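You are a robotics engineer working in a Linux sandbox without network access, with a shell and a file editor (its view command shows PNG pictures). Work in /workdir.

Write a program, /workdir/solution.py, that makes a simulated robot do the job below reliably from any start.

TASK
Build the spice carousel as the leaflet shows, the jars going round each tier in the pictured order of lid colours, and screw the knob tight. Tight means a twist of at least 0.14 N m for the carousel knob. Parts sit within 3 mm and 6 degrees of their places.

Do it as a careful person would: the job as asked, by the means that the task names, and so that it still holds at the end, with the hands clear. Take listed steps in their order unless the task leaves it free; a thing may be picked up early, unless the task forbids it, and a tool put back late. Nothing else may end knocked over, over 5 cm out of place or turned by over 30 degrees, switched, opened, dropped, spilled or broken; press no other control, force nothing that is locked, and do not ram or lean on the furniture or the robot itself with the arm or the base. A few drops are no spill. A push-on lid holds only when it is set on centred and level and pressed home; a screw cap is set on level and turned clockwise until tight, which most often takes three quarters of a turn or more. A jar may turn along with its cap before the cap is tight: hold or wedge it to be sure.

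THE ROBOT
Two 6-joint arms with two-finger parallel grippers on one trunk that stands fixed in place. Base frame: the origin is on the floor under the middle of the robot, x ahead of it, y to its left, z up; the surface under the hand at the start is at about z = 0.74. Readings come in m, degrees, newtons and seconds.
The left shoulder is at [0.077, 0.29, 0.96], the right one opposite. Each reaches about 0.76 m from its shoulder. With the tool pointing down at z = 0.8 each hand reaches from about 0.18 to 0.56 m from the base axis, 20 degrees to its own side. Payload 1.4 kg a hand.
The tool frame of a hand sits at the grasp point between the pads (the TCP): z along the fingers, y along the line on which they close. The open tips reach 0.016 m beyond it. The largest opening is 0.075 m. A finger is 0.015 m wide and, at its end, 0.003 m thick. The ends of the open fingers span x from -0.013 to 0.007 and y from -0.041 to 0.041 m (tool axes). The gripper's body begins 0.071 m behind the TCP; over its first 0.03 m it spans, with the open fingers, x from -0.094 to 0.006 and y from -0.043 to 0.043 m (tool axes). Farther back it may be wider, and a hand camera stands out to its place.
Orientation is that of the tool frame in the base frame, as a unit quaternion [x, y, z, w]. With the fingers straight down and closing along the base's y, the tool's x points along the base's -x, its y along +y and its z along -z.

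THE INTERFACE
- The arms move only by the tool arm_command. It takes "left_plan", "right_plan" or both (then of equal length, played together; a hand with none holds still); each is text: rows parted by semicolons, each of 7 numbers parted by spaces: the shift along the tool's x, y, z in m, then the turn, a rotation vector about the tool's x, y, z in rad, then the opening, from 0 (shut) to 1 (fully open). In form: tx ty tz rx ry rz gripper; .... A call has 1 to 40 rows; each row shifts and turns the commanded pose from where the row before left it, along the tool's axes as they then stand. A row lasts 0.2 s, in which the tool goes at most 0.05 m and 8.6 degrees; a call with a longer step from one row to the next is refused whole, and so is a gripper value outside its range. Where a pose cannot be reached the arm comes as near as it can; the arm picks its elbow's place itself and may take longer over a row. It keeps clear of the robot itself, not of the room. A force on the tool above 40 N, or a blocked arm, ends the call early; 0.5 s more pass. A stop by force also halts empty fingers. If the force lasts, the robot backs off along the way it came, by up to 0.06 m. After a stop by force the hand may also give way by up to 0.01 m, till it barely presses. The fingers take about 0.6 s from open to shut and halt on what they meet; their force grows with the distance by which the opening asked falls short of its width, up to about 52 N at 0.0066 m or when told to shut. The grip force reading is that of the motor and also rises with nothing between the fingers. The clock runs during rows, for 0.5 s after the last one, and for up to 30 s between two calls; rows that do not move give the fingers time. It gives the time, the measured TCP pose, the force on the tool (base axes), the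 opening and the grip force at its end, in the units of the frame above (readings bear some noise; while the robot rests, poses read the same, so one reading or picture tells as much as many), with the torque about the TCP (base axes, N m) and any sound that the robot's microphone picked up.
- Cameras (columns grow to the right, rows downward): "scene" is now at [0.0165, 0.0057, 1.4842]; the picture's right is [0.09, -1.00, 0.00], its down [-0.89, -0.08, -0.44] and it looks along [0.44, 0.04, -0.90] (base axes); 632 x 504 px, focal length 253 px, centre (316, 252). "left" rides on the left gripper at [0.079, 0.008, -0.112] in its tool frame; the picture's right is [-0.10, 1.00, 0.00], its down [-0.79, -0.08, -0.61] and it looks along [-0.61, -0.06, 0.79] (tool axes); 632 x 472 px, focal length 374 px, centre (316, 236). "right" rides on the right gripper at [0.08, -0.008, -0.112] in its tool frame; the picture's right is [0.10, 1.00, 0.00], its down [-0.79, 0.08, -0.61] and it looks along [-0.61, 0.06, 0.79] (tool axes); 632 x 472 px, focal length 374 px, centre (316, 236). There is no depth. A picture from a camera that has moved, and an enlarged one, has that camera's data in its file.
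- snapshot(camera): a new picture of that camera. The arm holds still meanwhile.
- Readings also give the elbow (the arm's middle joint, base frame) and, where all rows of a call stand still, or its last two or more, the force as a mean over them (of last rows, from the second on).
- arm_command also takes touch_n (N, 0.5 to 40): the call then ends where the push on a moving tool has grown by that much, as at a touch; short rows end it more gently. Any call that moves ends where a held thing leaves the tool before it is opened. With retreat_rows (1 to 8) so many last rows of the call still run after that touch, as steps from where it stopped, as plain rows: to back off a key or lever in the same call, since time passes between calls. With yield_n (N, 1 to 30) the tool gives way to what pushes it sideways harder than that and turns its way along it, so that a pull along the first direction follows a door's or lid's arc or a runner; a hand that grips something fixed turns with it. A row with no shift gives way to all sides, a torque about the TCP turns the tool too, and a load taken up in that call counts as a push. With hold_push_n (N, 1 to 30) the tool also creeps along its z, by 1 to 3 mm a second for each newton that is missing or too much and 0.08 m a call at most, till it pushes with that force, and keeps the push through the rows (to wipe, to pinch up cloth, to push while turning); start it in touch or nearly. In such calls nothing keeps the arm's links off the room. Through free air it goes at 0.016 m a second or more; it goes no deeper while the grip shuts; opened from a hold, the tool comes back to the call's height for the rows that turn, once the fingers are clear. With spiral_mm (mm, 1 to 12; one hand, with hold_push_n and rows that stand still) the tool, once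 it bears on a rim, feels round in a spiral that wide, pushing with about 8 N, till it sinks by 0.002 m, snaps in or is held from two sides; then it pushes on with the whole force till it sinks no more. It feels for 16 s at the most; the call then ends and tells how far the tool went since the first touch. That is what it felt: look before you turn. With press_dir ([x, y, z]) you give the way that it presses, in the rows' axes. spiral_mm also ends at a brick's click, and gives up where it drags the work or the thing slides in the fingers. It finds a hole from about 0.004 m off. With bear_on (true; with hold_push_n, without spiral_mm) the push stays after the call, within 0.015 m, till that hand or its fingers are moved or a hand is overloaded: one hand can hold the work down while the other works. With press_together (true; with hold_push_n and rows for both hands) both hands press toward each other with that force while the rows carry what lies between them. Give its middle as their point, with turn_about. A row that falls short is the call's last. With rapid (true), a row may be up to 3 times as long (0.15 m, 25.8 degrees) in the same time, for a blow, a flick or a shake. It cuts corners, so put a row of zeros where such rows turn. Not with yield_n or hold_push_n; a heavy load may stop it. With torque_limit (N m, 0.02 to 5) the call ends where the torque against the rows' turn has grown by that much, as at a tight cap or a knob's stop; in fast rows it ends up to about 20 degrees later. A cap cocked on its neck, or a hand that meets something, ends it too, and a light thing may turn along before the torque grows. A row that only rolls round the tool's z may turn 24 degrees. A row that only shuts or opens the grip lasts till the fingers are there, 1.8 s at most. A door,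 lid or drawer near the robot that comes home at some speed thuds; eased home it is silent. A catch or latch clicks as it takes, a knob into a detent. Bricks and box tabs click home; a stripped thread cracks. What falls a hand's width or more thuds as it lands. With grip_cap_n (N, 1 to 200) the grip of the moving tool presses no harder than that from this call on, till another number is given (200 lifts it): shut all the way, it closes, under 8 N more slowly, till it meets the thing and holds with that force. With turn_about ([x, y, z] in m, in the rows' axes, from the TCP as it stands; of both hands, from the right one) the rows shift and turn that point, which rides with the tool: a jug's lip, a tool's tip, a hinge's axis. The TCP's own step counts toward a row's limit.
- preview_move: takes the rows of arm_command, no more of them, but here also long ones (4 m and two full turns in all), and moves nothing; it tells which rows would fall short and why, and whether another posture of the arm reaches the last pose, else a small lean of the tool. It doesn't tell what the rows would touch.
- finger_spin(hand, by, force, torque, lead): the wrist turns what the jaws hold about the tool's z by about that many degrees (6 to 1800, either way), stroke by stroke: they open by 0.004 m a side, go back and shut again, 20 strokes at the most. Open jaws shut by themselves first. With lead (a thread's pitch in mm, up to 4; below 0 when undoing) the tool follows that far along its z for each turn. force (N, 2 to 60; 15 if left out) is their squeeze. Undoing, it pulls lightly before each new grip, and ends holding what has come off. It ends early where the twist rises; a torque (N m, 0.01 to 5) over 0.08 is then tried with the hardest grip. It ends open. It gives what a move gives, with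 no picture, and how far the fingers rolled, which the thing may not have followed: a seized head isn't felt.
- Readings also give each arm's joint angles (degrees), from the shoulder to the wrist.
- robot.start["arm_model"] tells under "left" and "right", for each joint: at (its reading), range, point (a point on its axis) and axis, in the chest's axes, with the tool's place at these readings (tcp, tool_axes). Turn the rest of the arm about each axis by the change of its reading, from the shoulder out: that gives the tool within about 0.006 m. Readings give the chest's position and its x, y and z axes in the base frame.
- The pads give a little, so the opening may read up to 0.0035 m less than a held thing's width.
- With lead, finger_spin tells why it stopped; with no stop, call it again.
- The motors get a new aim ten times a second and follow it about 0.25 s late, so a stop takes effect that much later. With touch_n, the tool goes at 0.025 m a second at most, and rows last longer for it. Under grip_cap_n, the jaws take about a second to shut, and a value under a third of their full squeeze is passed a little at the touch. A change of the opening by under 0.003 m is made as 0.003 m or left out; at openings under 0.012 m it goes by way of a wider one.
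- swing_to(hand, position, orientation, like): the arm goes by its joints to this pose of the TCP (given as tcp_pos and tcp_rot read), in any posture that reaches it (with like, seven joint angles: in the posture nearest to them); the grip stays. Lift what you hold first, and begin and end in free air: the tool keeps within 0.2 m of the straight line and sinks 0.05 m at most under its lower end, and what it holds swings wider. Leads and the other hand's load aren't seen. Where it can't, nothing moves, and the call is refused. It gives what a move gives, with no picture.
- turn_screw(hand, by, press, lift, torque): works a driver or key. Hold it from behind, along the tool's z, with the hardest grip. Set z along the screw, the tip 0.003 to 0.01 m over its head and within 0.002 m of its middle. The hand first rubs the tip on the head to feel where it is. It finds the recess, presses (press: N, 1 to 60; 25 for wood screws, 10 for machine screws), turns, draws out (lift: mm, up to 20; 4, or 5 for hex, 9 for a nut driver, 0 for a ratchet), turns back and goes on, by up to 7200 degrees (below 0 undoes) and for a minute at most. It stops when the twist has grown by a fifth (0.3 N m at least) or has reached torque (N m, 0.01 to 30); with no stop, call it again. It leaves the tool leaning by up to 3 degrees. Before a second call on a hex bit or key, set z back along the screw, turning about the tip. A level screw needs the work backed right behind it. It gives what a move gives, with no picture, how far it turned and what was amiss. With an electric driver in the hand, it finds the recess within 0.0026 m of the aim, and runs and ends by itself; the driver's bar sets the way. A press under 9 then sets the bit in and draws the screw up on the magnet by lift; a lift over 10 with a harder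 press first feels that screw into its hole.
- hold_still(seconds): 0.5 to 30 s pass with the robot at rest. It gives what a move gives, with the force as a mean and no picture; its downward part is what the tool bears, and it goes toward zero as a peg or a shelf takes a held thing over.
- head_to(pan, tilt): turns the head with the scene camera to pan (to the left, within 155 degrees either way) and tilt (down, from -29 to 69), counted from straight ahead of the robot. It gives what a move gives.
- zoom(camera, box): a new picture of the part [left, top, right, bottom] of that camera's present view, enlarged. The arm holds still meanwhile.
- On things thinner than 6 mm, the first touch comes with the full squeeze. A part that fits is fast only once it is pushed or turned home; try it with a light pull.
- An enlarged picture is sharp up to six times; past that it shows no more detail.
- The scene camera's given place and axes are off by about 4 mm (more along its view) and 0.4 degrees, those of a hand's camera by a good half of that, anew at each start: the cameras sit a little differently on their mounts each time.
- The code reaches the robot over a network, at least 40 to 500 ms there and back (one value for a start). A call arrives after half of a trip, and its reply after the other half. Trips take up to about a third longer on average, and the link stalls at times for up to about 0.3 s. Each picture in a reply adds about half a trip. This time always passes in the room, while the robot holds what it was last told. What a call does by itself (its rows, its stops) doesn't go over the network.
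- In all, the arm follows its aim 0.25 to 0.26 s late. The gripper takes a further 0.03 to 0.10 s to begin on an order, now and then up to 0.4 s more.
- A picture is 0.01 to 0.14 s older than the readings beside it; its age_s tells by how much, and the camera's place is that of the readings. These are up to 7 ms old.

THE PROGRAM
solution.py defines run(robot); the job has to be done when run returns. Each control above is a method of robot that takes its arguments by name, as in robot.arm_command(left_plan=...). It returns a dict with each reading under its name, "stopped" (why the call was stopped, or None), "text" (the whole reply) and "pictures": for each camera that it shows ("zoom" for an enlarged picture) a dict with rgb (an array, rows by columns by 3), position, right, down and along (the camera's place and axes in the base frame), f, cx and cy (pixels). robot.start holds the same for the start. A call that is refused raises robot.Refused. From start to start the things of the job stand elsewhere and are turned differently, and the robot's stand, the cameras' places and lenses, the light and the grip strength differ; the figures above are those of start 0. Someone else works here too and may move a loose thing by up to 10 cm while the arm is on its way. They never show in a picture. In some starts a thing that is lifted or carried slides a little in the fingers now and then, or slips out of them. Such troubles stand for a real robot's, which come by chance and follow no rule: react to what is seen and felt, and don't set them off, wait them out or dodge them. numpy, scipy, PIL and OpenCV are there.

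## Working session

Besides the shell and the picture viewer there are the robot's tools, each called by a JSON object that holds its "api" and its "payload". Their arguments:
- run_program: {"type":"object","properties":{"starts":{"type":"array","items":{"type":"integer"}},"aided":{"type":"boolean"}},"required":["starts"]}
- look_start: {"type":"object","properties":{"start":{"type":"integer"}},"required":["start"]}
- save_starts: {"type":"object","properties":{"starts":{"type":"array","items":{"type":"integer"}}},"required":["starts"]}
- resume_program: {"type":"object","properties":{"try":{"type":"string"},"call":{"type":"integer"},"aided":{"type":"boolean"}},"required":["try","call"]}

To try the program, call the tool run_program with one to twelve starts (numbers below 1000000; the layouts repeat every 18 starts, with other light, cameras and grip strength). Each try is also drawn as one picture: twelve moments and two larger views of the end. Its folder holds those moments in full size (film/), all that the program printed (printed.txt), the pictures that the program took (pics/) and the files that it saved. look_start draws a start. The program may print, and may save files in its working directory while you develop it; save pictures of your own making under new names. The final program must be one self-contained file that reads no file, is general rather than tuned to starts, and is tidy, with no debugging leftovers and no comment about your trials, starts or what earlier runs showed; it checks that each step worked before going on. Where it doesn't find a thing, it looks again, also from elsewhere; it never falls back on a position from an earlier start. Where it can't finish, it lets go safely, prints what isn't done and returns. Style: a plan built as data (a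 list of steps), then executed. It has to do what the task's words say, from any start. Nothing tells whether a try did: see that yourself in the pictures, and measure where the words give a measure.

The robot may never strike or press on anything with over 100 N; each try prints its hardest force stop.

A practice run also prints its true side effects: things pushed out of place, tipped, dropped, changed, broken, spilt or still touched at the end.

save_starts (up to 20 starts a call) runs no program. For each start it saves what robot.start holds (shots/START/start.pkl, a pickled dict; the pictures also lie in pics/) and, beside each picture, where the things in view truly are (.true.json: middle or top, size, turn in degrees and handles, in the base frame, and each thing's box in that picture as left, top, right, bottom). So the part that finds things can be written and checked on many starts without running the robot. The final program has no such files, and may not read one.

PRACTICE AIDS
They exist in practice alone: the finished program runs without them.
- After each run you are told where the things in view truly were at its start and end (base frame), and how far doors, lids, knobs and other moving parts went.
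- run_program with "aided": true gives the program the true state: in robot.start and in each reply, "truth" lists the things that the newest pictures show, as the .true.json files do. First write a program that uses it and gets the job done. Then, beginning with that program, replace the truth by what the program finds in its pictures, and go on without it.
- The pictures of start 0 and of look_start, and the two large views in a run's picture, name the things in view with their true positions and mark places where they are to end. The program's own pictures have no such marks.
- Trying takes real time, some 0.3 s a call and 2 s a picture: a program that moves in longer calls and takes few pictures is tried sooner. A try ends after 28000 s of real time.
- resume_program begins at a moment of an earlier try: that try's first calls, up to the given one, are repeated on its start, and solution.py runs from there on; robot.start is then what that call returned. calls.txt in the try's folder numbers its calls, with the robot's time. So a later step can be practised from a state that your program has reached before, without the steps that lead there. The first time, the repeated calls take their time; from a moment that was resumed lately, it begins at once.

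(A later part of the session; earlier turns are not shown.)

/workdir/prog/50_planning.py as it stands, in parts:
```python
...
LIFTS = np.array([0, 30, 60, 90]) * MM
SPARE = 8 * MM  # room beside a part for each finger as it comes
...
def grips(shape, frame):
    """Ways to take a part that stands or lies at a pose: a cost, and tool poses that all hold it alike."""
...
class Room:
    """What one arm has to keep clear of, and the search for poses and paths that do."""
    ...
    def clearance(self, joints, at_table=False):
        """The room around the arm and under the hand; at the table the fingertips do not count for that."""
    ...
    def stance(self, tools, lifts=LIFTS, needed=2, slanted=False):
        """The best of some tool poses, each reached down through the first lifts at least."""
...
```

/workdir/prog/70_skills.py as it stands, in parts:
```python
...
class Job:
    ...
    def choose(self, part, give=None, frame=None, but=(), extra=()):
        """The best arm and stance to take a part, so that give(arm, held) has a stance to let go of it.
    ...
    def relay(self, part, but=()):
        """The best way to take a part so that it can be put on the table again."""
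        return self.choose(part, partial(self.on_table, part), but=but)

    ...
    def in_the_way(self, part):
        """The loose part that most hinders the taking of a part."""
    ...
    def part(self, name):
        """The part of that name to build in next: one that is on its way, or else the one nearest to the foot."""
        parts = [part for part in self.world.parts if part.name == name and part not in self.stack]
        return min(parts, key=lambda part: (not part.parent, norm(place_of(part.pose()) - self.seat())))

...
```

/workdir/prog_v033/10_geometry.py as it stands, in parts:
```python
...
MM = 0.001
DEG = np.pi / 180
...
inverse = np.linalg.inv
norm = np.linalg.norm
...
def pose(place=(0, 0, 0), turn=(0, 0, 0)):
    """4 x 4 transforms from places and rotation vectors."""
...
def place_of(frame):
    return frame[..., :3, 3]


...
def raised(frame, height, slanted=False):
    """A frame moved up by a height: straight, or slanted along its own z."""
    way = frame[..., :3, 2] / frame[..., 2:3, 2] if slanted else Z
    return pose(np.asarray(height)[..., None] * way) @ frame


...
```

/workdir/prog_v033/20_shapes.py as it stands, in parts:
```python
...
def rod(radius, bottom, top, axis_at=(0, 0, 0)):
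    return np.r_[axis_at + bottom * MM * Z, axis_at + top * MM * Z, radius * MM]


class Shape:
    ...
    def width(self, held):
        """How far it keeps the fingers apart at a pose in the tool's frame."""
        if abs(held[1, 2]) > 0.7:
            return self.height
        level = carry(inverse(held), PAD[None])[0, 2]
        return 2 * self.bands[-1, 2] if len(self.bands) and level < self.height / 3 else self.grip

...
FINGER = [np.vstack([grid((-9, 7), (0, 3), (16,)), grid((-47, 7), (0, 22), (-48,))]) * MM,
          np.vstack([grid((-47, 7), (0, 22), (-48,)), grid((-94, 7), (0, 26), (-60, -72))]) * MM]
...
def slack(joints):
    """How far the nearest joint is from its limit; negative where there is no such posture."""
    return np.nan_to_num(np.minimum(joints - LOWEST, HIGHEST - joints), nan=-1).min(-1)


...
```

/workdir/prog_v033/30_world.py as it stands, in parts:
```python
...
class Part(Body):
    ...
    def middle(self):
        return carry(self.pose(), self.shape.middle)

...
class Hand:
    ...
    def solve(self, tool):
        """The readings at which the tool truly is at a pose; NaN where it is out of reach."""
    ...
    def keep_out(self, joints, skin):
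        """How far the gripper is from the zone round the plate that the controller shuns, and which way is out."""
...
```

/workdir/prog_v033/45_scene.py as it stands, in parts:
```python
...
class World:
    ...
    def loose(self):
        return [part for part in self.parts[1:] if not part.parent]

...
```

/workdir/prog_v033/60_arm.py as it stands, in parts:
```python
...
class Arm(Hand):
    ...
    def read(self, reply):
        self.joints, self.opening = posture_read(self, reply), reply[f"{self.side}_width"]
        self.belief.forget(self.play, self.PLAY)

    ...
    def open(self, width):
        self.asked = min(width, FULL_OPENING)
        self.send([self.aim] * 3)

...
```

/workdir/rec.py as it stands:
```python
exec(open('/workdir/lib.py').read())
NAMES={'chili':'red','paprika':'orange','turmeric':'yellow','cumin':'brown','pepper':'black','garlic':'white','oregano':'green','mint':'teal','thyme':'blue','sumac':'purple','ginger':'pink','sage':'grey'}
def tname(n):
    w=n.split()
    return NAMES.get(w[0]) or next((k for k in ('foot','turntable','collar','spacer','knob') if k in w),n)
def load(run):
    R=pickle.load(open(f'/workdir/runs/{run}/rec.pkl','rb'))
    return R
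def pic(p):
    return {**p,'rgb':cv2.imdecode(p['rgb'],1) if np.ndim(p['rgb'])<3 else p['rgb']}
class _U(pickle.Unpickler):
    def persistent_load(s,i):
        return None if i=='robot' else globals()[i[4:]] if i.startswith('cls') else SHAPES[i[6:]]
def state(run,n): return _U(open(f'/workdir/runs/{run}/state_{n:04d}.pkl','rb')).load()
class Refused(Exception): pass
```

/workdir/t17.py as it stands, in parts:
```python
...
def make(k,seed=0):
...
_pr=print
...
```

```bash
cd /workdir && cat prog/20_shapes.py | sed -n 1,210p; sed -n 1,110p prog/30_world.py
```

```text
# ---------------------------------------------------------------------------- the parts

TABLE = 0.74
RINGS = 57 * MM * circle(6) * (1, -1, 1)  # a turntable's jar rings, clockwise from above
RING_FLOOR, RING_DEPTH = 5.5 * MM, 12 * MM
POST_TOP, FOOT_TOP = 187 * MM, 18 * MM
THREAD_START, PITCH = 181 * MM, 1.25 * MM  # where the knob rests before it is turned

# Colours are relative to the table's, which evens out light and camera.
LIDS = {
    "white": (1.2, 1.24, 1.3), "black": (0.28, 0.27, 0.28), "brown": (0.65, 0.42, 0.32),
    "yellow": (1.2, 1.1, 0.22), "orange": (1.22, 0.71, 0.24), "red": (0.93, 0.26, 0.25),
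    "grey": (0.8, 0.84, 0.93), "pink": (1.2, 0.8, 1.0), "purple": (0.61, 0.37, 0.88),
    "blue": (0.3, 0.51, 1.04), "teal": (0.23, 0.87, 0.92), "green": (0.35, 0.78, 0.38),
}
SPICES = {
    "white": (0.85, 0.79, 0.65), "black": (0.29, 0.26, 0.23), "brown": (0.54, 0.39, 0.19),
    "yellow": (0.83, 0.61, 0.16), "orange": (0.7, 0.3, 0.19), "red": (0.47, 0.19, 0.16),
    "grey": (0.48, 0.49, 0.36), "pink": (0.76, 0.64, 0.36), "purple": (0.3, 0.17, 0.17),
    "blue": (0.44, 0.45, 0.31), "teal": (0.3, 0.39, 0.23), "green": (0.38, 0.4, 0.22),
}
BRASS, OAK, WALNUT, IRON = (0.9, 0.66, 0.18), (0.75, 0.56, 0.3), (0.4, 0.27, 0.22), (0.25, 0.25, 0.26)
COLOURS = {"foot": [IRON], "turntable": [OAK], "collar": [BRASS], "spacer": [IRON], "knob": [WALNUT, BRASS],
           **{lid: [LIDS[lid], SPICES[lid]] for lid in LIDS}}  # of the top, and of the lower flank

Profile = namedtuple("Profile", "points creases axis_at")


def profile(points, creases=(), axis_at=(0, 0, 0)):
    """A turned surface from (radius, height) in mm; creases are corners that show from any side."""
    return Profile(np.array(points) * MM, creases, np.array(axis_at))


def rod(radius, bottom, top, axis_at=(0, 0, 0)):
    return np.r_[axis_at + bottom * MM * Z, axis_at + top * MM * Z, radius * MM]


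class Shape:
    """A kind of part, standing on its origin; its measures are given in mm.

    face: height, an inner and the outer radius of the disc by which it is spotted from above
    grip: its width where it is held; tips: how far above its underside the fingers may end; weight: in N
    bands: bottom, top and radius of the stretches of its flank that have the part's colours
    """

    def __init__(self, profiles, rods, face, grip=0, tips=(), weight=0.4, bands=()):
        self.profiles, self.rods, self.weight = profiles, Rods(rods), weight
        self.face, self.grip, self.tips, self.bands = (np.array(x) * MM for x in (face, grip, tips, bands))
        self.skin = self.rods.skin()
        self.height = max(part.points[:, 1].max() for part in profiles)
        self.radius = max(part.points[:, 0].max() for part in profiles)
        self.middle = outer([self.height / 2], Z)

    def width(self, held):
        """How far it keeps the fingers apart at a pose in the tool's frame."""
        if abs(held[1, 2]) > 0.7:
            return self.height
        level = carry(inverse(held), PAD[None])[0, 2]
        return 2 * self.bands[-1, 2] if len(self.bands) and level < self.height / 3 else self.grip

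    def lying(self):
        """Its pose on its side about its middle, with the top towards +x."""
        (top, _, wide), (_, _, narrow) = self.bands[[0, -1]]
        return pose(narrow * Z - self.height / 2 * X, np.arccos((wide - narrow) / top) * Y)

    def outline(self, eye, step):
        """Points and tangents of the edges that it shows to an eye, all in its own frame."""
        points, tangents = [], []
        for corners, creases, axis_at in self.profiles:
            view = eye - axis_at
            runs = np.diff(corners, axis=0)
            level = runs[:, 1] * corners[:-1, 0] + runs[:, 0] * (view[2] - corners[:-1, 1])
            for i in range(1, len(runs)):
                radius, height = corners[i]
                around = circle(4 + int(2 * np.pi * radius / step))
                before, after = (runs[j, 1] * (around @ view) > level[j] for j in (i - 1, i))
                convex = runs[i - 1, 0] * runs[i, 1] > runs[i - 1, 1] * runs[i, 0]
                around = around[before | after if i in creases else (before != after) & convex]
                points.append(axis_at + radius * around + height * Z)
                tangents.append(np.cross(Z, around))
            away = norm(view[:2])
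            for j in np.flatnonzero(abs(level) < runs[:, 1] * away):
                count = round(norm(runs[j]) * away / norm(view) / step)
                radius, height = (corners[j] + outer((np.arange(count) + 0.5) / max(count, 1), runs[j])).T
                for sign in (1, -1):
                    angle = bearing(view) + sign * np.arccos(level[j] / (runs[j, 1] * away))
                    out = np.cos(angle) * X + np.sin(angle) * Y
                    points.append(axis_at + outer(radius, out) + outer(height, Z))
                    tangents.append(np.tile((runs[j, 0] * out + runs[j, 1] * Z) / norm(runs[j]), (count, 1)))
        return np.vstack(points), np.vstack(tangents)


SHAPES = {
    "jar": Shape(
        [profile([(0, 0), (17, 0), (19, 1.5), (19, 49), (17.5, 52), (19.6, 52), (19.6, 66.8), (18.4, 68), (0, 68)])],
        [rod(18.5, 1, 49), rod(19.1, 52.5, 67)], face=(68, 15, 19.5), grip=39.2, tips=(42, 18), weight=0.95,
        bands=[(54, 64, 19.6), (5, 43, 19)]),
    "collar": Shape(
        [profile([(5.5, 0), (13.1, 0), (13.8, 0.7), (13.8, 11.3), (13.1, 12), (6.7, 12), (5.5, 10.8), (5.5, 0)])],
        [rod(13.3, 0.5, 10.3)], face=(12, 10, 13.8), grip=27.6, tips=(2.5,), bands=[(2, 10, 13.8)]),
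    "spacer": Shape(
        [profile([(5.4, 0), (10.5, 0), (11.9, 1.2), (11.9, 48.8), (10.5, 50), (6.7, 50), (5.4, 48.8), (5.4, 0)])],
        [rod(11.4, 1, 48.3)], face=(50, 9, 11.9), grip=23.8, tips=(30, 10), bands=[(4, 46, 11.9)]),
    "foot": Shape(
        [profile([(0, 0), (74, 0), (75.7, 2.8), (75.7, 8), (74.7, 9), (5, 9)]),
         profile([(5, 18), (5, 170), (4, 171), (4, 186), (3, 187), (0, 187)])],
        [rod(74.7, 2, 8.5), rod(14, 8.5, 17), rod(4.6, 17, 170), rod(3.5, 170, 186.4)], face=(9, 68, 75.7)),
    "turntable": Shape(
        [profile([(5.5, 0), (84.3, 0), (85, 0.7), (85, 4.6), (84.3, 5.3), (14, 5.3)]),
         profile([(14, 5.3), (14, 39.5), (13.5, 40), (5.5, 40), (5.5, 5.3)], creases=(3,))]
        + [profile([(24.8, 16), (24.8, 17.6), (20.8, 17), (20.8, 16)], (1, 2), ring) for ring in RINGS],
        [rod(84.2, 0.5, 4.8), rod(13.5, 5, 39.3)] + [rod(24.3, 5, 16.4, ring) for ring in RINGS],
        face=(5, 79, 85), grip=28, tips=(20,), weight=1.7),
    "knob": Shape(
        [profile([(0, 0), (11.2, 0), (11.8, 0.6), (11.8, 16), (8.9, 22.5), (8.7, 29), (16.3, 35.5),
                  (16.3, 51.5), (14.8, 54.5), (9, 57.3), (0, 58)], creases=(3,))],
        [rod(11.3, 0.5, 15.5), rod(8.2, 15.5, 36), rod(15.8, 36, 51.5), rod(12, 51.5, 55.5)],
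        face=(56, 10, 16.3), grip=32.6, tips=(33,), bands=[(36, 50, 16.3), (3, 13, 11.8)]),
}

# The leaflet's board about the middle of its lower edge, and some of its drawings (y, z, colour).
LEAN = pose(turn=30.7 * DEG * Y)
LEAFLET = Block.around(np.vstack([carry(LEAN, grid((0, 0.01), (-0.215, 0.215), (0, 0.303))),
                                  grid((0.17,), (-0.215, 0.215), (0,))]))
DRAWINGS = [(0.154, 0.207, IRON), (0.052, 0.2, (0.75, 0.75, 0.78)), (-0.05, 0.222, OAK),
            (-0.126, 0.068, LIDS["purple"]), (-0.146, 0.056, LIDS["blue"]), (-0.146, 0.033, LIDS["teal"]),
            (-0.126, 0.022, LIDS["green"]), (-0.106, 0.033, LIDS["grey"]), (-0.106, 0.056, LIDS["pink"])]


# ---------------------------------------------------------------------------- the robot

SIDES = {"left": 1, "right": -1}
LINKS = np.array([(0, 0, 0), (0.02, 0, 0), (0, 0, 0.264), (0.245, 0, 0.06), (0, 0, -0.074), (0, 0, 0)])
AXES = np.array([Z, Y, Y, Y, X, Z])
FLANGE = pose((-0.044, 0, -0.1663), np.pi * Y)
LOWEST = np.array([-148, -88, -64, -178, -88, -118]) * DEG  # the elbow is kept from stretching fully
HIGHEST = np.array([148, 118, 85, -2, 88, 118]) * DEG
MASSES = np.array([0, 1.2, 1.0, 0.8, 0, 0.9])
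MASS_CENTRES = np.array([(0, 0, 0), (0, 0, 0.13), (0.12, 0, 0.03), (0, 0, -0.04), (0, 0, 0), (0, 0, -0.06)])
LIMBS = ((1, 0, 0.05), (2, 0, 0.055), (2, 0.06, 0.055), (3, 0, 0.06))  # from a joint, its offset there, radius
WRIST_MOTOR = np.array([(0.035, 0, -0.074)])  # in the frame of the wrist's first joint
FULL_OPENING = 75 * MM
ROOM = 0.57  # how far the arms may go to either side, unless parts stand farther out
PLATE = Block.around(grid((-0.12, 0.164), (-0.43, 0.43), (0.79, 0.862)))
PLATE_EDGE = np.array([[(0.1626, -0.25, 0.86), (0.1626, 0.25, 0.86)]])
PLINTHS = Rods([(0.06, y, 0.85, 0.06, y, 1.0, 0.06) for y in (-0.3, 0.3)] + [(-0.03, 0, 0.85, -0.03, 0, 1.5, 0.045)])

# Corners of the right gripper's convex pieces in the tool frame, shut.
PAD = 8 * MM * Z  # the point between the pads that goes on a part's axis
FINGER = [np.vstack([grid((-9, 7), (0, 3), (16,)), grid((-47, 7), (0, 22), (-48,))]) * MM,
          np.vstack([grid((-47, 7), (0, 22), (-48,)), grid((-94, 7), (0, 26), (-60, -72))]) * MM]
FINGER_EDGES = np.array([[(6.9, 2.6, 12), (6.9, 6.1, -8)], [(6.9, 7.4, -14), (6.9, 20, -44)],
                         [(-18.2, 0.3, 0), (-48.1, 1.7, -36)]]) * MM
PALM = [grid((-94, 7), (-43, 43), (-63, -101)) * MM, grid((-76, -12), (-32, 32), (-101, -170)) * MM]
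CAMERA = [grid((70, 100), (-21, 6), (-108, -135)) * MM, grid((-12, 70), (-16, 10), (-116, -128)) * MM]


def chain(base, joints):
    """The frames of the six joints and of the tool."""
    frames = [base]
    for link, axis, angle in zip(LINKS, AXES, np.moveaxis(joints, -1, 0)):
        frames.append(frames[-1] @ pose(link, outer(angle, axis)))
    return np.stack(frames[1:] + [frames[-1] @ FLANGE], -3)


def joint_axes(frames):
    return np.einsum("...jab,jb->...ja", frames[..., :6, :3, :3], AXES)


def joint_twists(frames, point):
    """How the tool moves with each joint, as columns (velocity at a point, turn)."""
    axes = joint_axes(frames)
    return np.concatenate([np.cross(axes, point - place_of(frames[..., :6, :, :])), axes], -1).swapaxes(-1, -2)


def gravity_torques(frames):
    centres = carry(frames[..., :6, :, :], MASS_CENTRES[:, None])[..., 0, :]
    beyond = np.triu(np.ones((6, 6))) * MASSES
    moments = beyond @ centres - beyond.sum(1)[:, None] * place_of(frames[..., :6, :, :])
    return (np.cross(moments, -9.8 * Z) * joint_axes(frames)).sum(-1)


def solve_joints(base, tool):
    """The joints that put the tool at a pose; NaN where it is out of reach."""
    wrist = inverse(base) @ tool @ inverse(FLANGE)
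    x, y, z = np.moveaxis(place_of(wrist), -1, 0)
    swing = np.arctan2(y, x)
    local = pose(turn=outer(-swing, Z)) @ wrist
    pitch = np.arctan2(local[..., 0, 2], local[..., 2, 2])
    out = np.hypot(x, y) - LINKS[1, 0] - LINKS[4, 2] * np.sin(pitch)
    up = z - LINKS[4, 2] * np.cos(pitch)
    upper, fore = norm(LINKS[2:4], axis=1)
    cosine = (out**2 + up**2 - upper**2 - fore**2) / (2 * upper * fore)
    bend = np.arccos(np.where(abs(cosine) < 1, cosine, np.nan))
    shoulder = np.arctan2(out, up) - np.arctan2(fore * np.sin(bend), upper + fore * cosine)
    elbow = bend - np.arctan2(LINKS[3, 0], LINKS[3, 2])
    return np.stack([swing, shoulder, elbow, pitch - shoulder - elbow, -np.arcsin(local[..., 1, 2]),
                     np.arctan2(local[..., 1, 0], local[..., 1, 1])], -1)


def slack(joints):
    """How far the nearest joint is from its limit; negative where there is no such posture."""
    return np.nan_to_num(np.minimum(joints - LOWEST, HIGHEST - joints), nan=-1).min(-1)


def tool_turn(heading, tilt):
    """The tool pointing down, its camera behind it as seen along the heading, then tilted ahead."""
    return pose(turn=outer(heading, Z)) @ pose(turn=outer(np.pi - tilt, Y))


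# ---------------------------------------------------------------------------- what is believed

def spread(shift, turn):
    """Standard deviations of a pose from mm and degrees, each one number or three."""
    return np.r_[np.broadcast_to(shift, 3) * MM, np.broadcast_to(turn, 3) * DEG]


class Belief:
    """A Kalman filter over the errors of all poses."""

    def __init__(self):
        self.mean, self.cov = np.zeros(0), np.zeros((0, 0))

    def add(self, deviations):
        slots = len(self.mean) + np.arange(len(deviations))
        self.mean = np.r_[self.mean, 0 * deviations]
        self.cov = block_diag(self.cov, np.diag(deviations**2))
        return slots

    def forget(self, slots, deviations):
        self.mean[slots] = self.cov[slots] = self.cov[:, slots] = 0
        self.loosen(slots, deviations)

    def loosen(self, slots, deviations):
        self.cov[slots, slots] += deviations**2

    def pin(self, slots):
        """Take some states as they stand for true from now on."""
        self.update(np.eye(len(self.mean))[slots], np.eye(len(slots)) * 1e12, np.zeros(len(slots)))

    def update(self, motion, weight, pull, share=1):
        """Take in a measurement of motion @ state, in information form; only a share of it lessens the doubt."""
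        mixed = self.cov @ motion.T
        self.mean = self.mean + mixed @ np.linalg.solve(np.eye(6) + weight @ motion @ mixed, pull)
        cov = self.cov - mixed @ np.linalg.solve(np.eye(6) + share * weight @ motion @ mixed, share * weight @ mixed.T)
        self.cov = (cov + cov.T) / 2


class Body:
    """Something with an uncertain pose on its parent; without a parent, in the base frame."""

    def __init__(self, belief, parent, local, deviations):
        self.belief, self.parent, self.rest = belief, parent, local
        self.slots = belief.add(deviations)

    def attach(self, parent, local, deviations):
        self.parent, self.rest = parent, local
        self.belief.forget(self.slots, deviations)

    def loosen(self, deviations):
        self.belief.loosen(self.slots, deviations)

    def local(self):
        return twisted(self.rest, self.belief.mean[self.slots])

    def pose(self):
        return self.parent.pose() @ self.local() if self.parent else self.local()

    def motion(self):
        """How it moves with each state, as columns (velocity at the base's origin, turn)."""
        columns = self.parent.motion() if self.parent else np.zeros((6, len(self.belief.mean)))
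        axes = self.parent.pose()[:3, :3] if self.parent else np.eye(3)
        columns[:3, self.slots[:3]] = columns[3:, self.slots[3:]] = axes
        columns[:3, self.slots[3:]] = np.cross(place_of(self.pose()), axes.T).T
        return columns


def motion_at(point, columns):
    """The same columns with the velocity taken at a point."""
    return np.vstack([columns[:3] + np.cross(columns[3:].T, point).T, columns[3:]])


ON_TABLE = spread((20, 20, 0.1), (0.02, 0.02, 20))


class Part(Body):
    """A part of the carousel; it is known once a picture has shown where it is."""

    def __init__(self, belief, name):
        super().__init__(belief, None, pose(), ON_TABLE)
        self.name, self.known = name, False
        self.apt_to_lie = name == "knob"  # the others stand until they have been handled
        self.shape = SHAPES["jar" if name in LIDS else name]
        self.colours, self.size = np.array(COLOURS[name]), self.shape.radius
        self.shades = (1, 0.7, 0.5, 0.35) if name == "collar" else (1,)  # brass mirrors what is dark around it

    def rods(self):
        return self.shape.rods.moved(self.pose())

    def middle(self):
        return carry(self.pose(), self.shape.middle)

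    def width(self):
        """How far it keeps the fingers apart that hold it."""
        return self.shape.width(self.local())

    def upright(self):
        return self.pose()[2, 2] > 0.7

    def outline(self, view, frame):
        """Points and tangents of the edges that a view would show of the part at a pose."""
        eye = place_of(inverse(frame) @ view.frame)
        points, tangents = self.shape.outline(eye, max(4 * norm(eye) / view.focal, 1.5 * MM))
        shown = view.shows(carry(frame, points), self)
        shown[shown] = ~self.shape.rods.hides(points[shown], eye, 0)
        return carry(frame, points[shown]), tangents[shown] @ frame[:3, :3].T


class Marks(Body):
```

```bash
cd /workdir && cat > t85.py <<'E'
import sys
sys.argv=sys.argv[:1]
exec(open('t17.py').read().split("if __name__")[0])
def depth(tool,frame):
    held=inverse(tool)@frame;down=np.cross(held[:3,2],Y);down*=np.sign(down[2])/(norm(down)+1e-9)
    return ((FINGER[0]-place_of(held))@down).max()
def show(tag,c):
    if not c.arm: return _pr(tag,'none')
    t=c.stance.tool;h=inverse(t)@f
    _pr(tag,c.arm.side,'cost %.1f w %.0f lean %.0f'%(c.cost,kn.shape.width(h)/MM,np.arcsin(t[2,1])/DEG),'x',t[:3,0],'z',t[:3,2],'depth %.1f'%(depth(t,f)/MM),c.stance.lift,c.stance.slanted)
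for seed in (0,1,2,3):
    job=make(1,seed);kn=job.part('knob');f=kn.pose()
    others=[o for o in job.world.loose() if o is not kn]
    carousel = rod(85, 0, 195, place_of(job.world.foot.pose()))
    show('now',job.choose(kn));show('now free',job.choose(kn,but=others));show('later',job.choose(kn,but=others,extra=[carousel]))
    show('relay free',job.relay(kn,but=others));_pr(job.in_the_way(kn).name)
E
python3 t85.py; cat /tmp/a.txt; for d in runs/*_start{1,19,73,91,109,127}; do echo $d; cat $d/printed.txt | grep -i -v "^ " | cut -c1-160 | grep -i "knob" | head -5; done
```

```text
now none
now free right cost 3.3 w 58 lean 0 x [-0.708 -0.292  0.643] z [-0.594 -0.245 -0.766] depth 10.5 0.06 True
later none
relay free right cost 5.4 w 58 lean 0 x [-0.708 -0.292  0.643] z [-0.594 -0.245 -0.766] depth 10.5 0.06 True
green
now none
now free none
later none
relay free none
2 | 0 | 45s | carousel  4s: orange r 0.1 t50 h50 l90, put standing [ 0.34 -0.01] | teal [0.612 0.095] 13s: spin 80, purple r 1.5 t60 h-30 l90
3 | 0 | 50s | purple [ 0.386 -0.182] 8s: path 3s
4 | 0 | 39s | carousel  5s: purple l 0.1 t35 h-30 l90, put standing [0.5  0.23]
5 | 0 | 33s
runs/002_start1
runs/015_start1
lying ['knob']
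runs/022_start1
thread knob: the right arm was stopped: stopped in row 6 (right hand): the held thing left the tool; the commanded pose is now the measured one
The carousel is built and its knob is tight.
runs/010_start19
runs/025_start73
thread knob: FORCED DROP of knob from 51 mm
The carousel is built and its knob is tight.
runs/026_start91
thread knob: FORCED DROP of knob from 57 mm
The carousel is built and its knob is tight.
runs/027_start109
thread knob: the right arm was stopped: stopped in row 6 (right hand): the held thing left the tool; the commanded pose is now the measured one
tighten knob: the knob turns without getting tight
The carousel is built and its knob is tight.
runs/033_start127
thread knob: the right arm was stopped: stopped in row 7 (right hand): the held thing left the tool; the commanded pose is now the measured one
The carousel is built and its knob is tight.Traceback (most recent call last):
  File "/workdir/t85.py", line 16, in <module>
    show('relay free',job.relay(kn,but=others));_pr(job.in_the_way(kn).name)
                                                    ~~~~~~~~~~~~~~^^^^
  File "/workdir/prog/70_skills.py", line 216, in in_the_way
    raise Trouble(f"there is no grip on the {part.name} part")
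Trouble: there is no grip on the knob part
cat: runs/002_start1/printed.txt: No such file or directory
```

```bash
cd /workdir && ls shots | tr '\n' ' '; cat > t86.py <<'E'
import sys
sys.argv=sys.argv[:1]
exec(open('t17.py').read().split("if __name__")[0])
for seed in (0,1,2,3):
    job=make(1,seed);kn=job.part('knob');f=kn.pose()
    others=[o for o in job.world.loose() if o is not kn]
    _pr('seed',seed,kn.middle(),[ (job.world.belief.mean[a.offsets]/DEG).round(1) for a in job.arms])
    for c,t in grips(kn.shape,f):
        h=inverse(t[0])@f;w=kn.shape.width(h)
        if w<.05 or t[0][0,2]>-.3: continue
        for arm in job.arms:
            J=arm.solve(raised(t[:,None],LIFTS,True))[0]
            if slack(J[0])<-15*DEG: continue
            room=Room(job.world,arm,(w,w+2*SPARE),but=[kn]+others)
            _pr(arm.side,'c %.1f tilt %.0f'%(c,np.arcsin(t[0][2,0])/DEG),'J',(J[0]/DEG).round(),'slack',(slack(J)/DEG).round(),'clr',(np.array([room.clearance(j,True) for j in J[:2]]).ravel()/MM).round(),'self %.0f'%(arm.keep_out(J[0],room.gripper)[0]/MM))
E
python3 t86.py; sed -n 110,210p prog/30_world.py; cat /tmp/a.txt
```

```text
0 1 10 11 12 13 14 15 16 17 2 25 27 3 4 43 45 5 6 7 8 9 seed 0 [[ 0.18  -0.198  0.755]] [array([0., 0., 0., 0., 0., 0.]), array([0., 0., 0., 0., 0., 0.])]
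left c 1.0 tilt -20 J [-74.  66. -39. -30. -20. -83.] slack [25. 23. 17.  9.] clr [-40.  66. -21.  96.] self -43
left c 1.1 tilt -25 J [-73.  66. -38. -30. -25. -84.] slack [26. 23. 16.  9.] clr [-37.  63. -13.  93.] self -40
left c 1.1 tilt -30 J [-71.  66. -37. -31. -30. -86.] slack [27. 23. 15.  7.] clr [-32.  60. -10.  90.] self -35
left c 1.1 tilt -35 J [-69.  66. -37. -31. -35. -88.] slack [27. 22. 13.  3.] clr [-28.  53.  -4.  83.] self -31
left c 1.1 tilt -40 J [-68.  67. -38. -30. -40. -90.] slack [26. 20. 10. -5.] clr [-23.  40.   2.  70.] self -26
left c 1.2 tilt -45 J [-66.  69. -39. -29. -45. -92.] slack [ 25.  17.   4. -57.] clr [-19.  27.   9.  57.] self -22
left c 1.2 tilt -50 J [-65.  71. -41. -27. -50. -95.] slack [ 23.  12. -57. -57.] clr [-14.  13.  18.  43.] self -17
left c 1.2 tilt 50 J [-58.  87. -58. -18. -49.  76.] slack [  6. -57. -57. -57.] clr [  9. -13.  nan  nan] self 6
right c 1.2 tilt 50 J [ 31.  58.  15. -24.   7.  -6.] slack [ 22.  11.   0. -11.] clr [  9. -13.  20.  17.] self 6
left c 1.2 tilt 45 J [-59.  82. -51. -23. -44.  78.] slack [ 13.   2. -57. -57.] clr [ 7. -3. 14. 27.] self 4
right c 1.2 tilt 45 J [ 31.  53.  20. -29.   6.  -6.] slack [27. 17.  7. -3.] clr [ 7. -3. 14. 27.] self 4
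left c 1.1 tilt 40 J [-60.  79. -47. -25. -40.  80.] slack [ 17.  11.  -3. -57.] clr [ 5.  7. 10. 37.] self 2
right c 1.1 tilt 40 J [ 32.  49.  25. -34.   6.  -7.] slack [32. 23. 14.  5.] clr [ 5.  7. 10. 37.] self 2
left c 1.1 tilt 35 J [-61.  76. -44. -28. -35.  82.] slack [ 20.  16.   8. -57.] clr [ 3. 17.  6. 47.] self -0
right c 1.1 tilt 35 J [ 32.  44.  29. -38.   6.  -8.] slack [36. 28. 20. 11.] clr [ 3. 17.  6. 47.] self -0
left c 1.1 tilt 30 J [-62.  73. -41. -29. -30.  84.] slack [23. 20. 13.  3.] clr [ 1. 27.  4. 57.] self -2
right c 1.1 tilt 30 J [ 32.  39.  34. -43.   5.  -9.] slack [41. 33. 25. 17.] clr [ 1. 27.  4. 57.] self -2
left c 1.1 tilt 25 J [-64.  71. -39. -30. -25.  86.] slack [25. 22. 16.  8.] clr [-0. 37.  3. 67.] self -3
right c 1.1 tilt 25 J [ 33.  34.  39. -48.   4.  -9.] slack [46. 38. 30. 22.] clr [-0. 37.  3. 67.] self -3
left c 1.0 tilt 20 J [-65.  69. -38. -30. -20.  87.] slack [26. 23. 17. 10.] clr [-3. 47. -0. 77.] self -6
right c 1.0 tilt 20 J [ 33.  29.  43. -53.   4. -10.] slack [42. 43. 35. 27.] clr [-3. 47. -0. 77.] self -6
seed 1 [[ 0.18  -0.198  0.755]] [array([-0.3, -0.8,  0.2,  1.9, -0.5,  1.1]), array([ 0.3,  0.3, -0.3,  2.4, -2.6, -1. ])]
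left c 1.0 tilt -20 J [-76.  67. -39. -32. -19. -82.] slack [25. 23. 19. 12.] clr [-42.  66. -31.  96.] self -45
left c 1.1 tilt -25 J [-74.  66. -37. -33. -24. -83.] slack [27. 24. 20. 13.] clr [-43.  63. -24.  93.] self -46
left c 1.1 tilt -30 J [-73.  66. -36. -34. -29. -85.] slack [28. 25. 20. 11.] clr [-42.  60. -20.  90.] self -45
left c 1.1 tilt -35 J [-71.  66. -36. -35. -34. -87.] slack [28. 25. 18.  9.] clr [-39.  53. -13.  83.] self -42
left c 1.1 tilt -40 J [-69.  67. -36. -35. -39. -88.] slack [28. 25. 16.  4.] clr [-33.  40.  -8.  70.] self -36
left c 1.2 tilt -45 J [-68.  68. -36. -34. -45. -90.] slack [ 28.  23.  11. -57.] clr [-31.  27.  -1.  57.] self -34
left c 1.2 tilt -50 J [-66.  70. -37. -33. -49. -93.] slack [ 25.  19.   1. -57.] clr [-24.  13.   7.  43.] self -27
left c 1.2 tilt 50 J [-60.  84. -50. -26. -49.  78.] slack [ 14. -57. -57. -57.] clr [  6. -13.  nan  nan] self 3
right c 1.2 tilt 50 J [ 33.  57.  17. -27.  11.  -6.] slack [25. 14.  4. -8.] clr [  6. -13.  13.  17.] self 3
left c 1.2 tilt 45 J [-61.  80. -46. -29. -44.  80.] slack [ 18.  12. -57. -57.] clr [ 3. -3.  7. 27.] self 0
right c 1.2 tilt 45 J [ 33.  53.  21. -32.  11.  -7.] slack [30. 20. 11.  1.] clr [ 4. -3.  8. 27.] self 1
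left c 1.1 tilt 40 J [-62.  77. -43. -31. -39.  82.] slack [ 21.  17.   8. -57.] clr [ 1.  7.  5. 37.] self -2
right c 1.1 tilt 40 J [ 34.  48.  26. -37.  10.  -8.] slack [35. 26. 17.  8.] clr [ 2.  7.  6. 37.] self -1
left c 1.1 tilt 35 J [-63.  75. -40. -33. -34.  83.] slack [24. 21. 15. -2.] clr [-1. 17.  2. 47.] self -4
right c 1.1 tilt 35 J [ 34.  43.  30. -41.   9.  -9.] slack [39. 31. 23. 14.] clr [-0. 17.  4. 47.] self -3
left c 1.1 tilt 30 J [-64.  72. -38. -33. -29.  85.] slack [26. 23. 19. 10.] clr [-5. 27.  1. 57.] self -8
right c 1.1 tilt 30 J [ 35.  38.  35. -46.   9. -10.] slack [44. 36. 28. 20.] clr [-2. 27.  0. 57.] self -5
left c 1.1 tilt 25 J [-65.  71. -37. -34. -24.  87.] slack [27. 25. 20. 13.] clr [-9. 37. -3. 67.] self -12
right c 1.1 tilt 25 J [ 35.  34.  40. -51.   8. -11.] slack [45. 41. 33. 25.] clr [-4. 37. -1. 67.] self -7
left c 1.0 tilt 20 J [-67.  69. -37. -34. -20.  88.] slack [27. 25. 21. 14.] clr [-14.  47.  -6.  77.] self -17
right c 1.0 tilt 20 J [ 36.  29.  44. -56.   7. -12.] slack [41. 44. 38. 30.] clr [-8. 47. -5. 77.] self -11
seed 2 [[ 0.18  -0.198  0.755]] [array([ 0.8, -0.2, -0.8, -2. ,  2.8,  0.8]), array([ 0.1,  0.4,  0. ,  3.3, -0.8, -0.2])]
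left c 1.0 tilt -20 J [-74.  68. -41. -26. -23. -85.] slack [23. 18. 12.  4.] clr [-42.  66. -24.  96.] self -45
left c 1.1 tilt -25 J [-72.  68. -40. -26. -28. -86.] slack [24. 19. 12.  3.] clr [-38.  63. -17.  93.] self -41
left c 1.1 tilt -30 J [-71.  68. -40. -26. -33. -88.] slack [24. 18. 10.  1.] clr [-34.  60. -11.  90.] self -37
left c 1.1 tilt -35 J [-69.  69. -40. -26. -38. -90.] slack [24. 17.  8. -1.] clr [-30.  53.  -5.  83.] self -33
left c 1.1 tilt -40 J [-67.  70. -41. -25. -43. -92.] slack [ 23.  14.   4. -57.] clr [-23.  40.   1.  70.] self -26
left c 1.2 tilt -45 J [-66.  72. -43. -23. -48. -94.] slack [ 21.  11.  -0. -57.] clr [-20.  27.   6.  57.] self -23
left c 1.2 tilt -50 J [-64.  74. -45. -21. -53. -97.] slack [ 19.   6. -57. -57.] clr [-12.  13.  10.  43.] self -15
right c 1.2 tilt 50 J [ 32.  57.  18. -29.   8.  -6.] slack [27. 17.  6. -5.] clr [ 11. -13.  15.  17.] self 8
left c 1.2 tilt 45 J [-59.  86. -57. -17. -47.  76.] slack [  7. -57. -57. -57.] clr [ 2. -3. nan nan] self -1
right c 1.2 tilt 45 J [ 32.  52.  23. -34.   8.  -7.] slack [32. 22. 13.  3.] clr [ 9. -3. 11. 27.] self 6
left c 1.1 tilt 40 J [-60.  82. -53. -19. -42.  78.] slack [ 11.   6. -57. -57.] clr [ 2.  7.  2. 37.] self -1
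right c 1.1 tilt 40 J [ 33.  47.  28. -39.   8.  -8.] slack [37. 28. 19. 10.] clr [ 7.  7. 11. 37.] self 4
left c 1.1 tilt 35 J [-61.  79. -49. -22. -37.  80.] slack [ 15.  10.   4. -57.] clr [-1. 17. -0. 47.] self -4
right c 1.1 tilt 35 J [ 33.  42.  32. -43.   7.  -9.] slack [41. 33. 24. 16.] clr [ 5. 17.  7. 47.] self 2
left c 1.1 tilt 30 J [-62.  76. -46. -24. -33.  82.] slack [ 18.  15.   8. -57.] clr [-3. 27. -0. 57.] self -6
right c 1.1 tilt 30 J [ 34.  37.  37. -48.   6. -10.] slack [46. 38. 30. 22.] clr [ 2. 27.  4. 57.] self -1
left c 1.1 tilt 25 J [-64.  74. -43. -25. -28.  84.] slack [21. 17. 10.  3.] clr [-4. 37. -4. 67.] self -7
right c 1.1 tilt 25 J [ 34.  33.  41. -53.   6. -11.] slack [44. 43. 35. 27.] clr [-2. 37.  3. 67.] self -5
left c 1.0 tilt 20 J [-65.  72. -42. -26. -23.  85.] slack [22. 18. 12.  5.] clr [-7. 47. -6. 77.] self -10
right c 1.0 tilt 20 J [ 35.  28.  46. -58.   5. -12.] slack [39. 43. 39. 31.] clr [-6. 47. -0. 77.] self -9
seed 3 [[ 0.18  -0.198  0.755]] [array([ 0.2, -0.6, -0.7, -2.6, -0.1, -5.3]), array([-0. , -0.3, -0.1, -0.8, -5.6,  2.4])]
left c 1.0 tilt -20 J [-74.  67. -39. -27. -20. -79.] slack [25. 19. 13.  6.] clr [-43.  66. -21.  96.] self -46
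left c 1.1 tilt -25 J [-72.  67. -38. -27. -25. -80.] slack [25. 19. 13.  5.] clr [-38.  63. -15.  93.] self -41
left c 1.1 tilt -30 J [-70.  67. -37. -27. -30. -82.] slack [25. 19. 11.  2.] clr [-34.  60. -11.  90.] self -37
left c 1.1 tilt -35 J [-68.  68. -38. -27. -35. -84.] slack [25. 17.  9. -3.] clr [-28.  53.  -5.  83.] self -31
left c 1.1 tilt -40 J [-67.  69. -39. -26. -40. -86.] slack [ 24.  15.   5. -57.] clr [-23.  40.   2.  70.] self -26
left c 1.2 tilt -45 J [-65.  71. -40. -24. -45. -88.] slack [ 22.  12.  -2. -57.] clr [-18.  27.  10.  57.] self -21
left c 1.2 tilt -50 J [-64.  73. -43. -22. -50. -91.] slack [ 20.   6. -57. -57.] clr [-13.  13.  16.  43.] self -16
left c 1.2 tilt 50 J [-58.  91. -63. -12. -49.  80.] slack [  1. -57. -57. -57.] clr [ 10. -13.  nan  nan] self 7
right c 1.2 tilt 50 J [ 31.  59.  14. -22.  13.  -8.] slack [ 20.  10.  -1. -13.] clr [  6. -13.  16.  17.] self 3
left c 1.2 tilt 45 J [-58.  85. -55. -17. -44.  82.] slack [  9. -57. -57. -57.] clr [ 9. -3. nan nan] self 6
right c 1.2 tilt 45 J [ 32.  54.  19. -27.  12.  -9.] slack [25. 16.  6. -4.] clr [ 5. -3. 10. 27.] self 2
left c 1.1 tilt 40 J [-59.  81. -49. -20. -39.  84.] slack [ 15.   7. -57. -57.] clr [ 6.  7. 10. 37.] self 3
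right c 1.1 tilt 40 J [ 32.  49.  24. -32.  12. -10.] slack [30. 21. 12.  3.] clr [ 3.  7.  5. 37.] self 0
left c 1.1 tilt 35 J [-60.  78. -46. -23. -35.  86.] slack [ 18.  13.   4. -57.] clr [ 3. 17.  6. 47.] self 0
right c 1.1 tilt 35 J [ 32.  45.  28. -37.  11. -10.] slack [35. 27. 18. 10.] clr [ 1. 17.  1. 47.] self -2
left c 1.1 tilt 30 J [-62.  75. -43. -25. -30.  88.] slack [21. 16.  8. -2.] clr [ 3. 27.  6. 57.] self -0
right c 1.1 tilt 30 J [ 33.  40.  33. -42.  11. -11.] slack [40. 32. 24. 16.] clr [-3. 27. -3. 57.] self -6
left c 1.1 tilt 25 J [-63.  73. -41. -26. -25.  90.] slack [23. 18. 11.  3.] clr [-0. 37.  2. 67.] self -3
right c 1.1 tilt 25 J [ 33.  35.  38. -47.  10. -12.] slack [45. 37. 29. 21.] clr [-6. 37. -3. 67.] self -9
left c 1.0 tilt 20 J [-64.  71. -39. -26. -20.  92.] slack [24. 19. 13.  6.] clr [-2. 47.  1. 77.] self -5
right c 1.0 tilt 20 J [ 34.  30.  42. -52.   9. -13.] slack [43. 42. 34. 26.] clr [-7. 47. -7. 77.] self -10
class Marks(Body):
    """Straight edges of the robot itself, which tell how a camera sits."""

    def __init__(self, belief, parent, lines):
        middle = lines.mean((0, 1))
        super().__init__(belief, parent, pose(middle), np.zeros(6))
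        self.size = abs(lines - middle).max()
        self.points = np.linspace(lines[:, 0], lines[:, 1], 20).reshape(-1, 3) - middle
        self.tangents = np.tile(lines[:, 1] - lines[:, 0], (20, 1))

    def outline(self, view, frame):
        return carry(frame, self.points), self.tangents @ frame[:3, :3].T


class Hand:
    """An arm's true posture: its motors' readings plus offsets, sag under load and play.

    Its stand is a little off, too, which tells less and less as the arm stretches.
    """

    STAND = spread((14, 9, 3), 0.7)
    OFFSETS = np.array([1, 1, 1, 2.5, 2, 3]) * DEG
    SAG = np.array([0, 0.05, 0.07, 0.4, 0.5, 0]) * DEG  # for each N m
    PLAY = np.array([0.12, 0.06, 0.06, 0.1, 0.12, 0.12]) * DEG
    STAND_LIMIT = 7.7 * DEG  # the most that the stand's error amounts to in any joint

    def __init__(self, belief, side):
        self.belief, self.side, self.sign = belief, side, SIDES[side]
        self.base = pose((0.06, 0.3 * self.sign, 0.96))
        self.slots = belief.add(np.r_[self.STAND, self.OFFSETS, self.SAG, self.PLAY])
        self.stand, self.offsets, _, self.play = np.split(self.slots, 4)
        self.joints, self.opening = np.zeros(6), FULL_OPENING
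        edges = FINGER_EDGES + FULL_OPENING / 2 * Y
        self.fingers = Marks(belief, self, np.vstack([edges, edges * (1, -1, 1)]))
        pieces = [(corners * (1, side, 1), side) for corners in FINGER for side in (1, -1)]
        pieces += [(corners * (1, -self.sign, 1), 0) for corners in PALM + CAMERA]
        self.pieces = [(Block.around(corners), hull_skin(corners), side) for corners, side in pieces]
        self.latest = (None, None)

    def unlearn(self):
        self.belief.loosen(self.slots, np.r_[self.STAND, self.OFFSETS, self.SAG, self.PLAY] / 4)

    def errors(self, joints, change=0):
        """The true base at some readings, and what has to be added to these."""
        stand, offsets, sag, play = np.split(self.belief.mean[self.slots] + change, 4, -1)
        offsets = offsets + play + sag * gravity_torques(chain(self.base, joints))
        slopes = joint_twists(chain(self.base, joints + offsets), place_of(self.base))
        amount = abs(inverse(slopes) @ stand[..., None]).max(-2)
        return twisted(self.base, stand / np.maximum(amount / self.STAND_LIMIT, 1)), offsets

    def frames(self, joints, change=0):
        base, offsets = self.errors(joints, change)
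        return chain(base, joints + offsets)

    def solve(self, tool):
        """The readings at which the tool truly is at a pose; NaN where it is out of reach."""
        mean = self.belief.mean
        joints = solve_joints(twisted(self.base, mean[self.stand]), tool) - mean[self.offsets]
        for _ in range(3):
            base, offsets = self.errors(np.nan_to_num(joints))
            joints = np.where(np.isnan(joints), np.nan, solve_joints(base, tool) - offsets)
        return joints

    def tools(self):
        """The tool's pose, and then the same with each of the arm's errors changed a little."""
        key = np.r_[self.joints, self.belief.mean[self.slots]].tobytes()
        if key != self.latest[0]:
            self.latest = key, self.frames(self.joints, 1e-6 * np.eye(25, 24, -1))[:, 6]
        return self.latest[1]

    def pose(self):
        return self.tools()[0]

    def motion(self):
        columns, steps = np.zeros((6, len(self.belief.mean))), self.tools()[1:] @ inverse(self.pose())
        columns[:, self.slots] = np.c_[place_of(steps), turn_of(steps)].T / 1e-6
        return columns

    def blocks(self):
        """The gripper's pieces where they are now; the last two are the camera and its stalk."""
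        tool = self.pose()
        return [block.moved(tool @ pose(side * self.opening / 2 * Y)) for block, _, side in self.pieces]

    def limbs(self):
        frames = self.frames(self.joints)
        return Rods([np.r_[place_of(frames[i] @ pose(offset * Z)), place_of(frames[i + 1]), radius]
                     for i, offset, radius in LIMBS])

    def skin(self, opening):
        """Points on the gripper, with the fingers at one opening or at each of several."""
        return np.vstack([points + shift * Y for _, points, side in self.pieces
                          for shift in np.unique(side * np.asarray(opening) / 2)])

    def keep_out(self, joints, skin):
        """How far the gripper is from the zone round the plate that the controller shuns, and which way is out."""
        points = carry(chain(self.base, joints)[6], skin)
        margins = np.interp(skin[:, 2:], np.array([-80, -72, -45, -30]) * MM, np.array([3, 10, 10, 7]) * MM)
        heights = points @ PLATE.planes[:, :3].T + PLATE.planes[:, 3] - margins
        nearest = heights[heights.max(1).argmin()]
        return nearest.max(), PLATE.planes[nearest.argmax(), :3]

2 | 0 | 45s | carousel  4s: orange r 0.1 t50 h50 l90, put standing [ 0.34 -0.01] | teal [0.612 0.095] 13s: spin 80, purple r 1.5 t60 h-30 l90
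3 | 0 | 50s | purple [ 0.386 -0.182] 8s: path 3s
4 | 0 | 39s | carousel  5s: purple l 0.1 t35 h-30 l90, put standing [0.5  0.23]
5 | 0 | 33s
```

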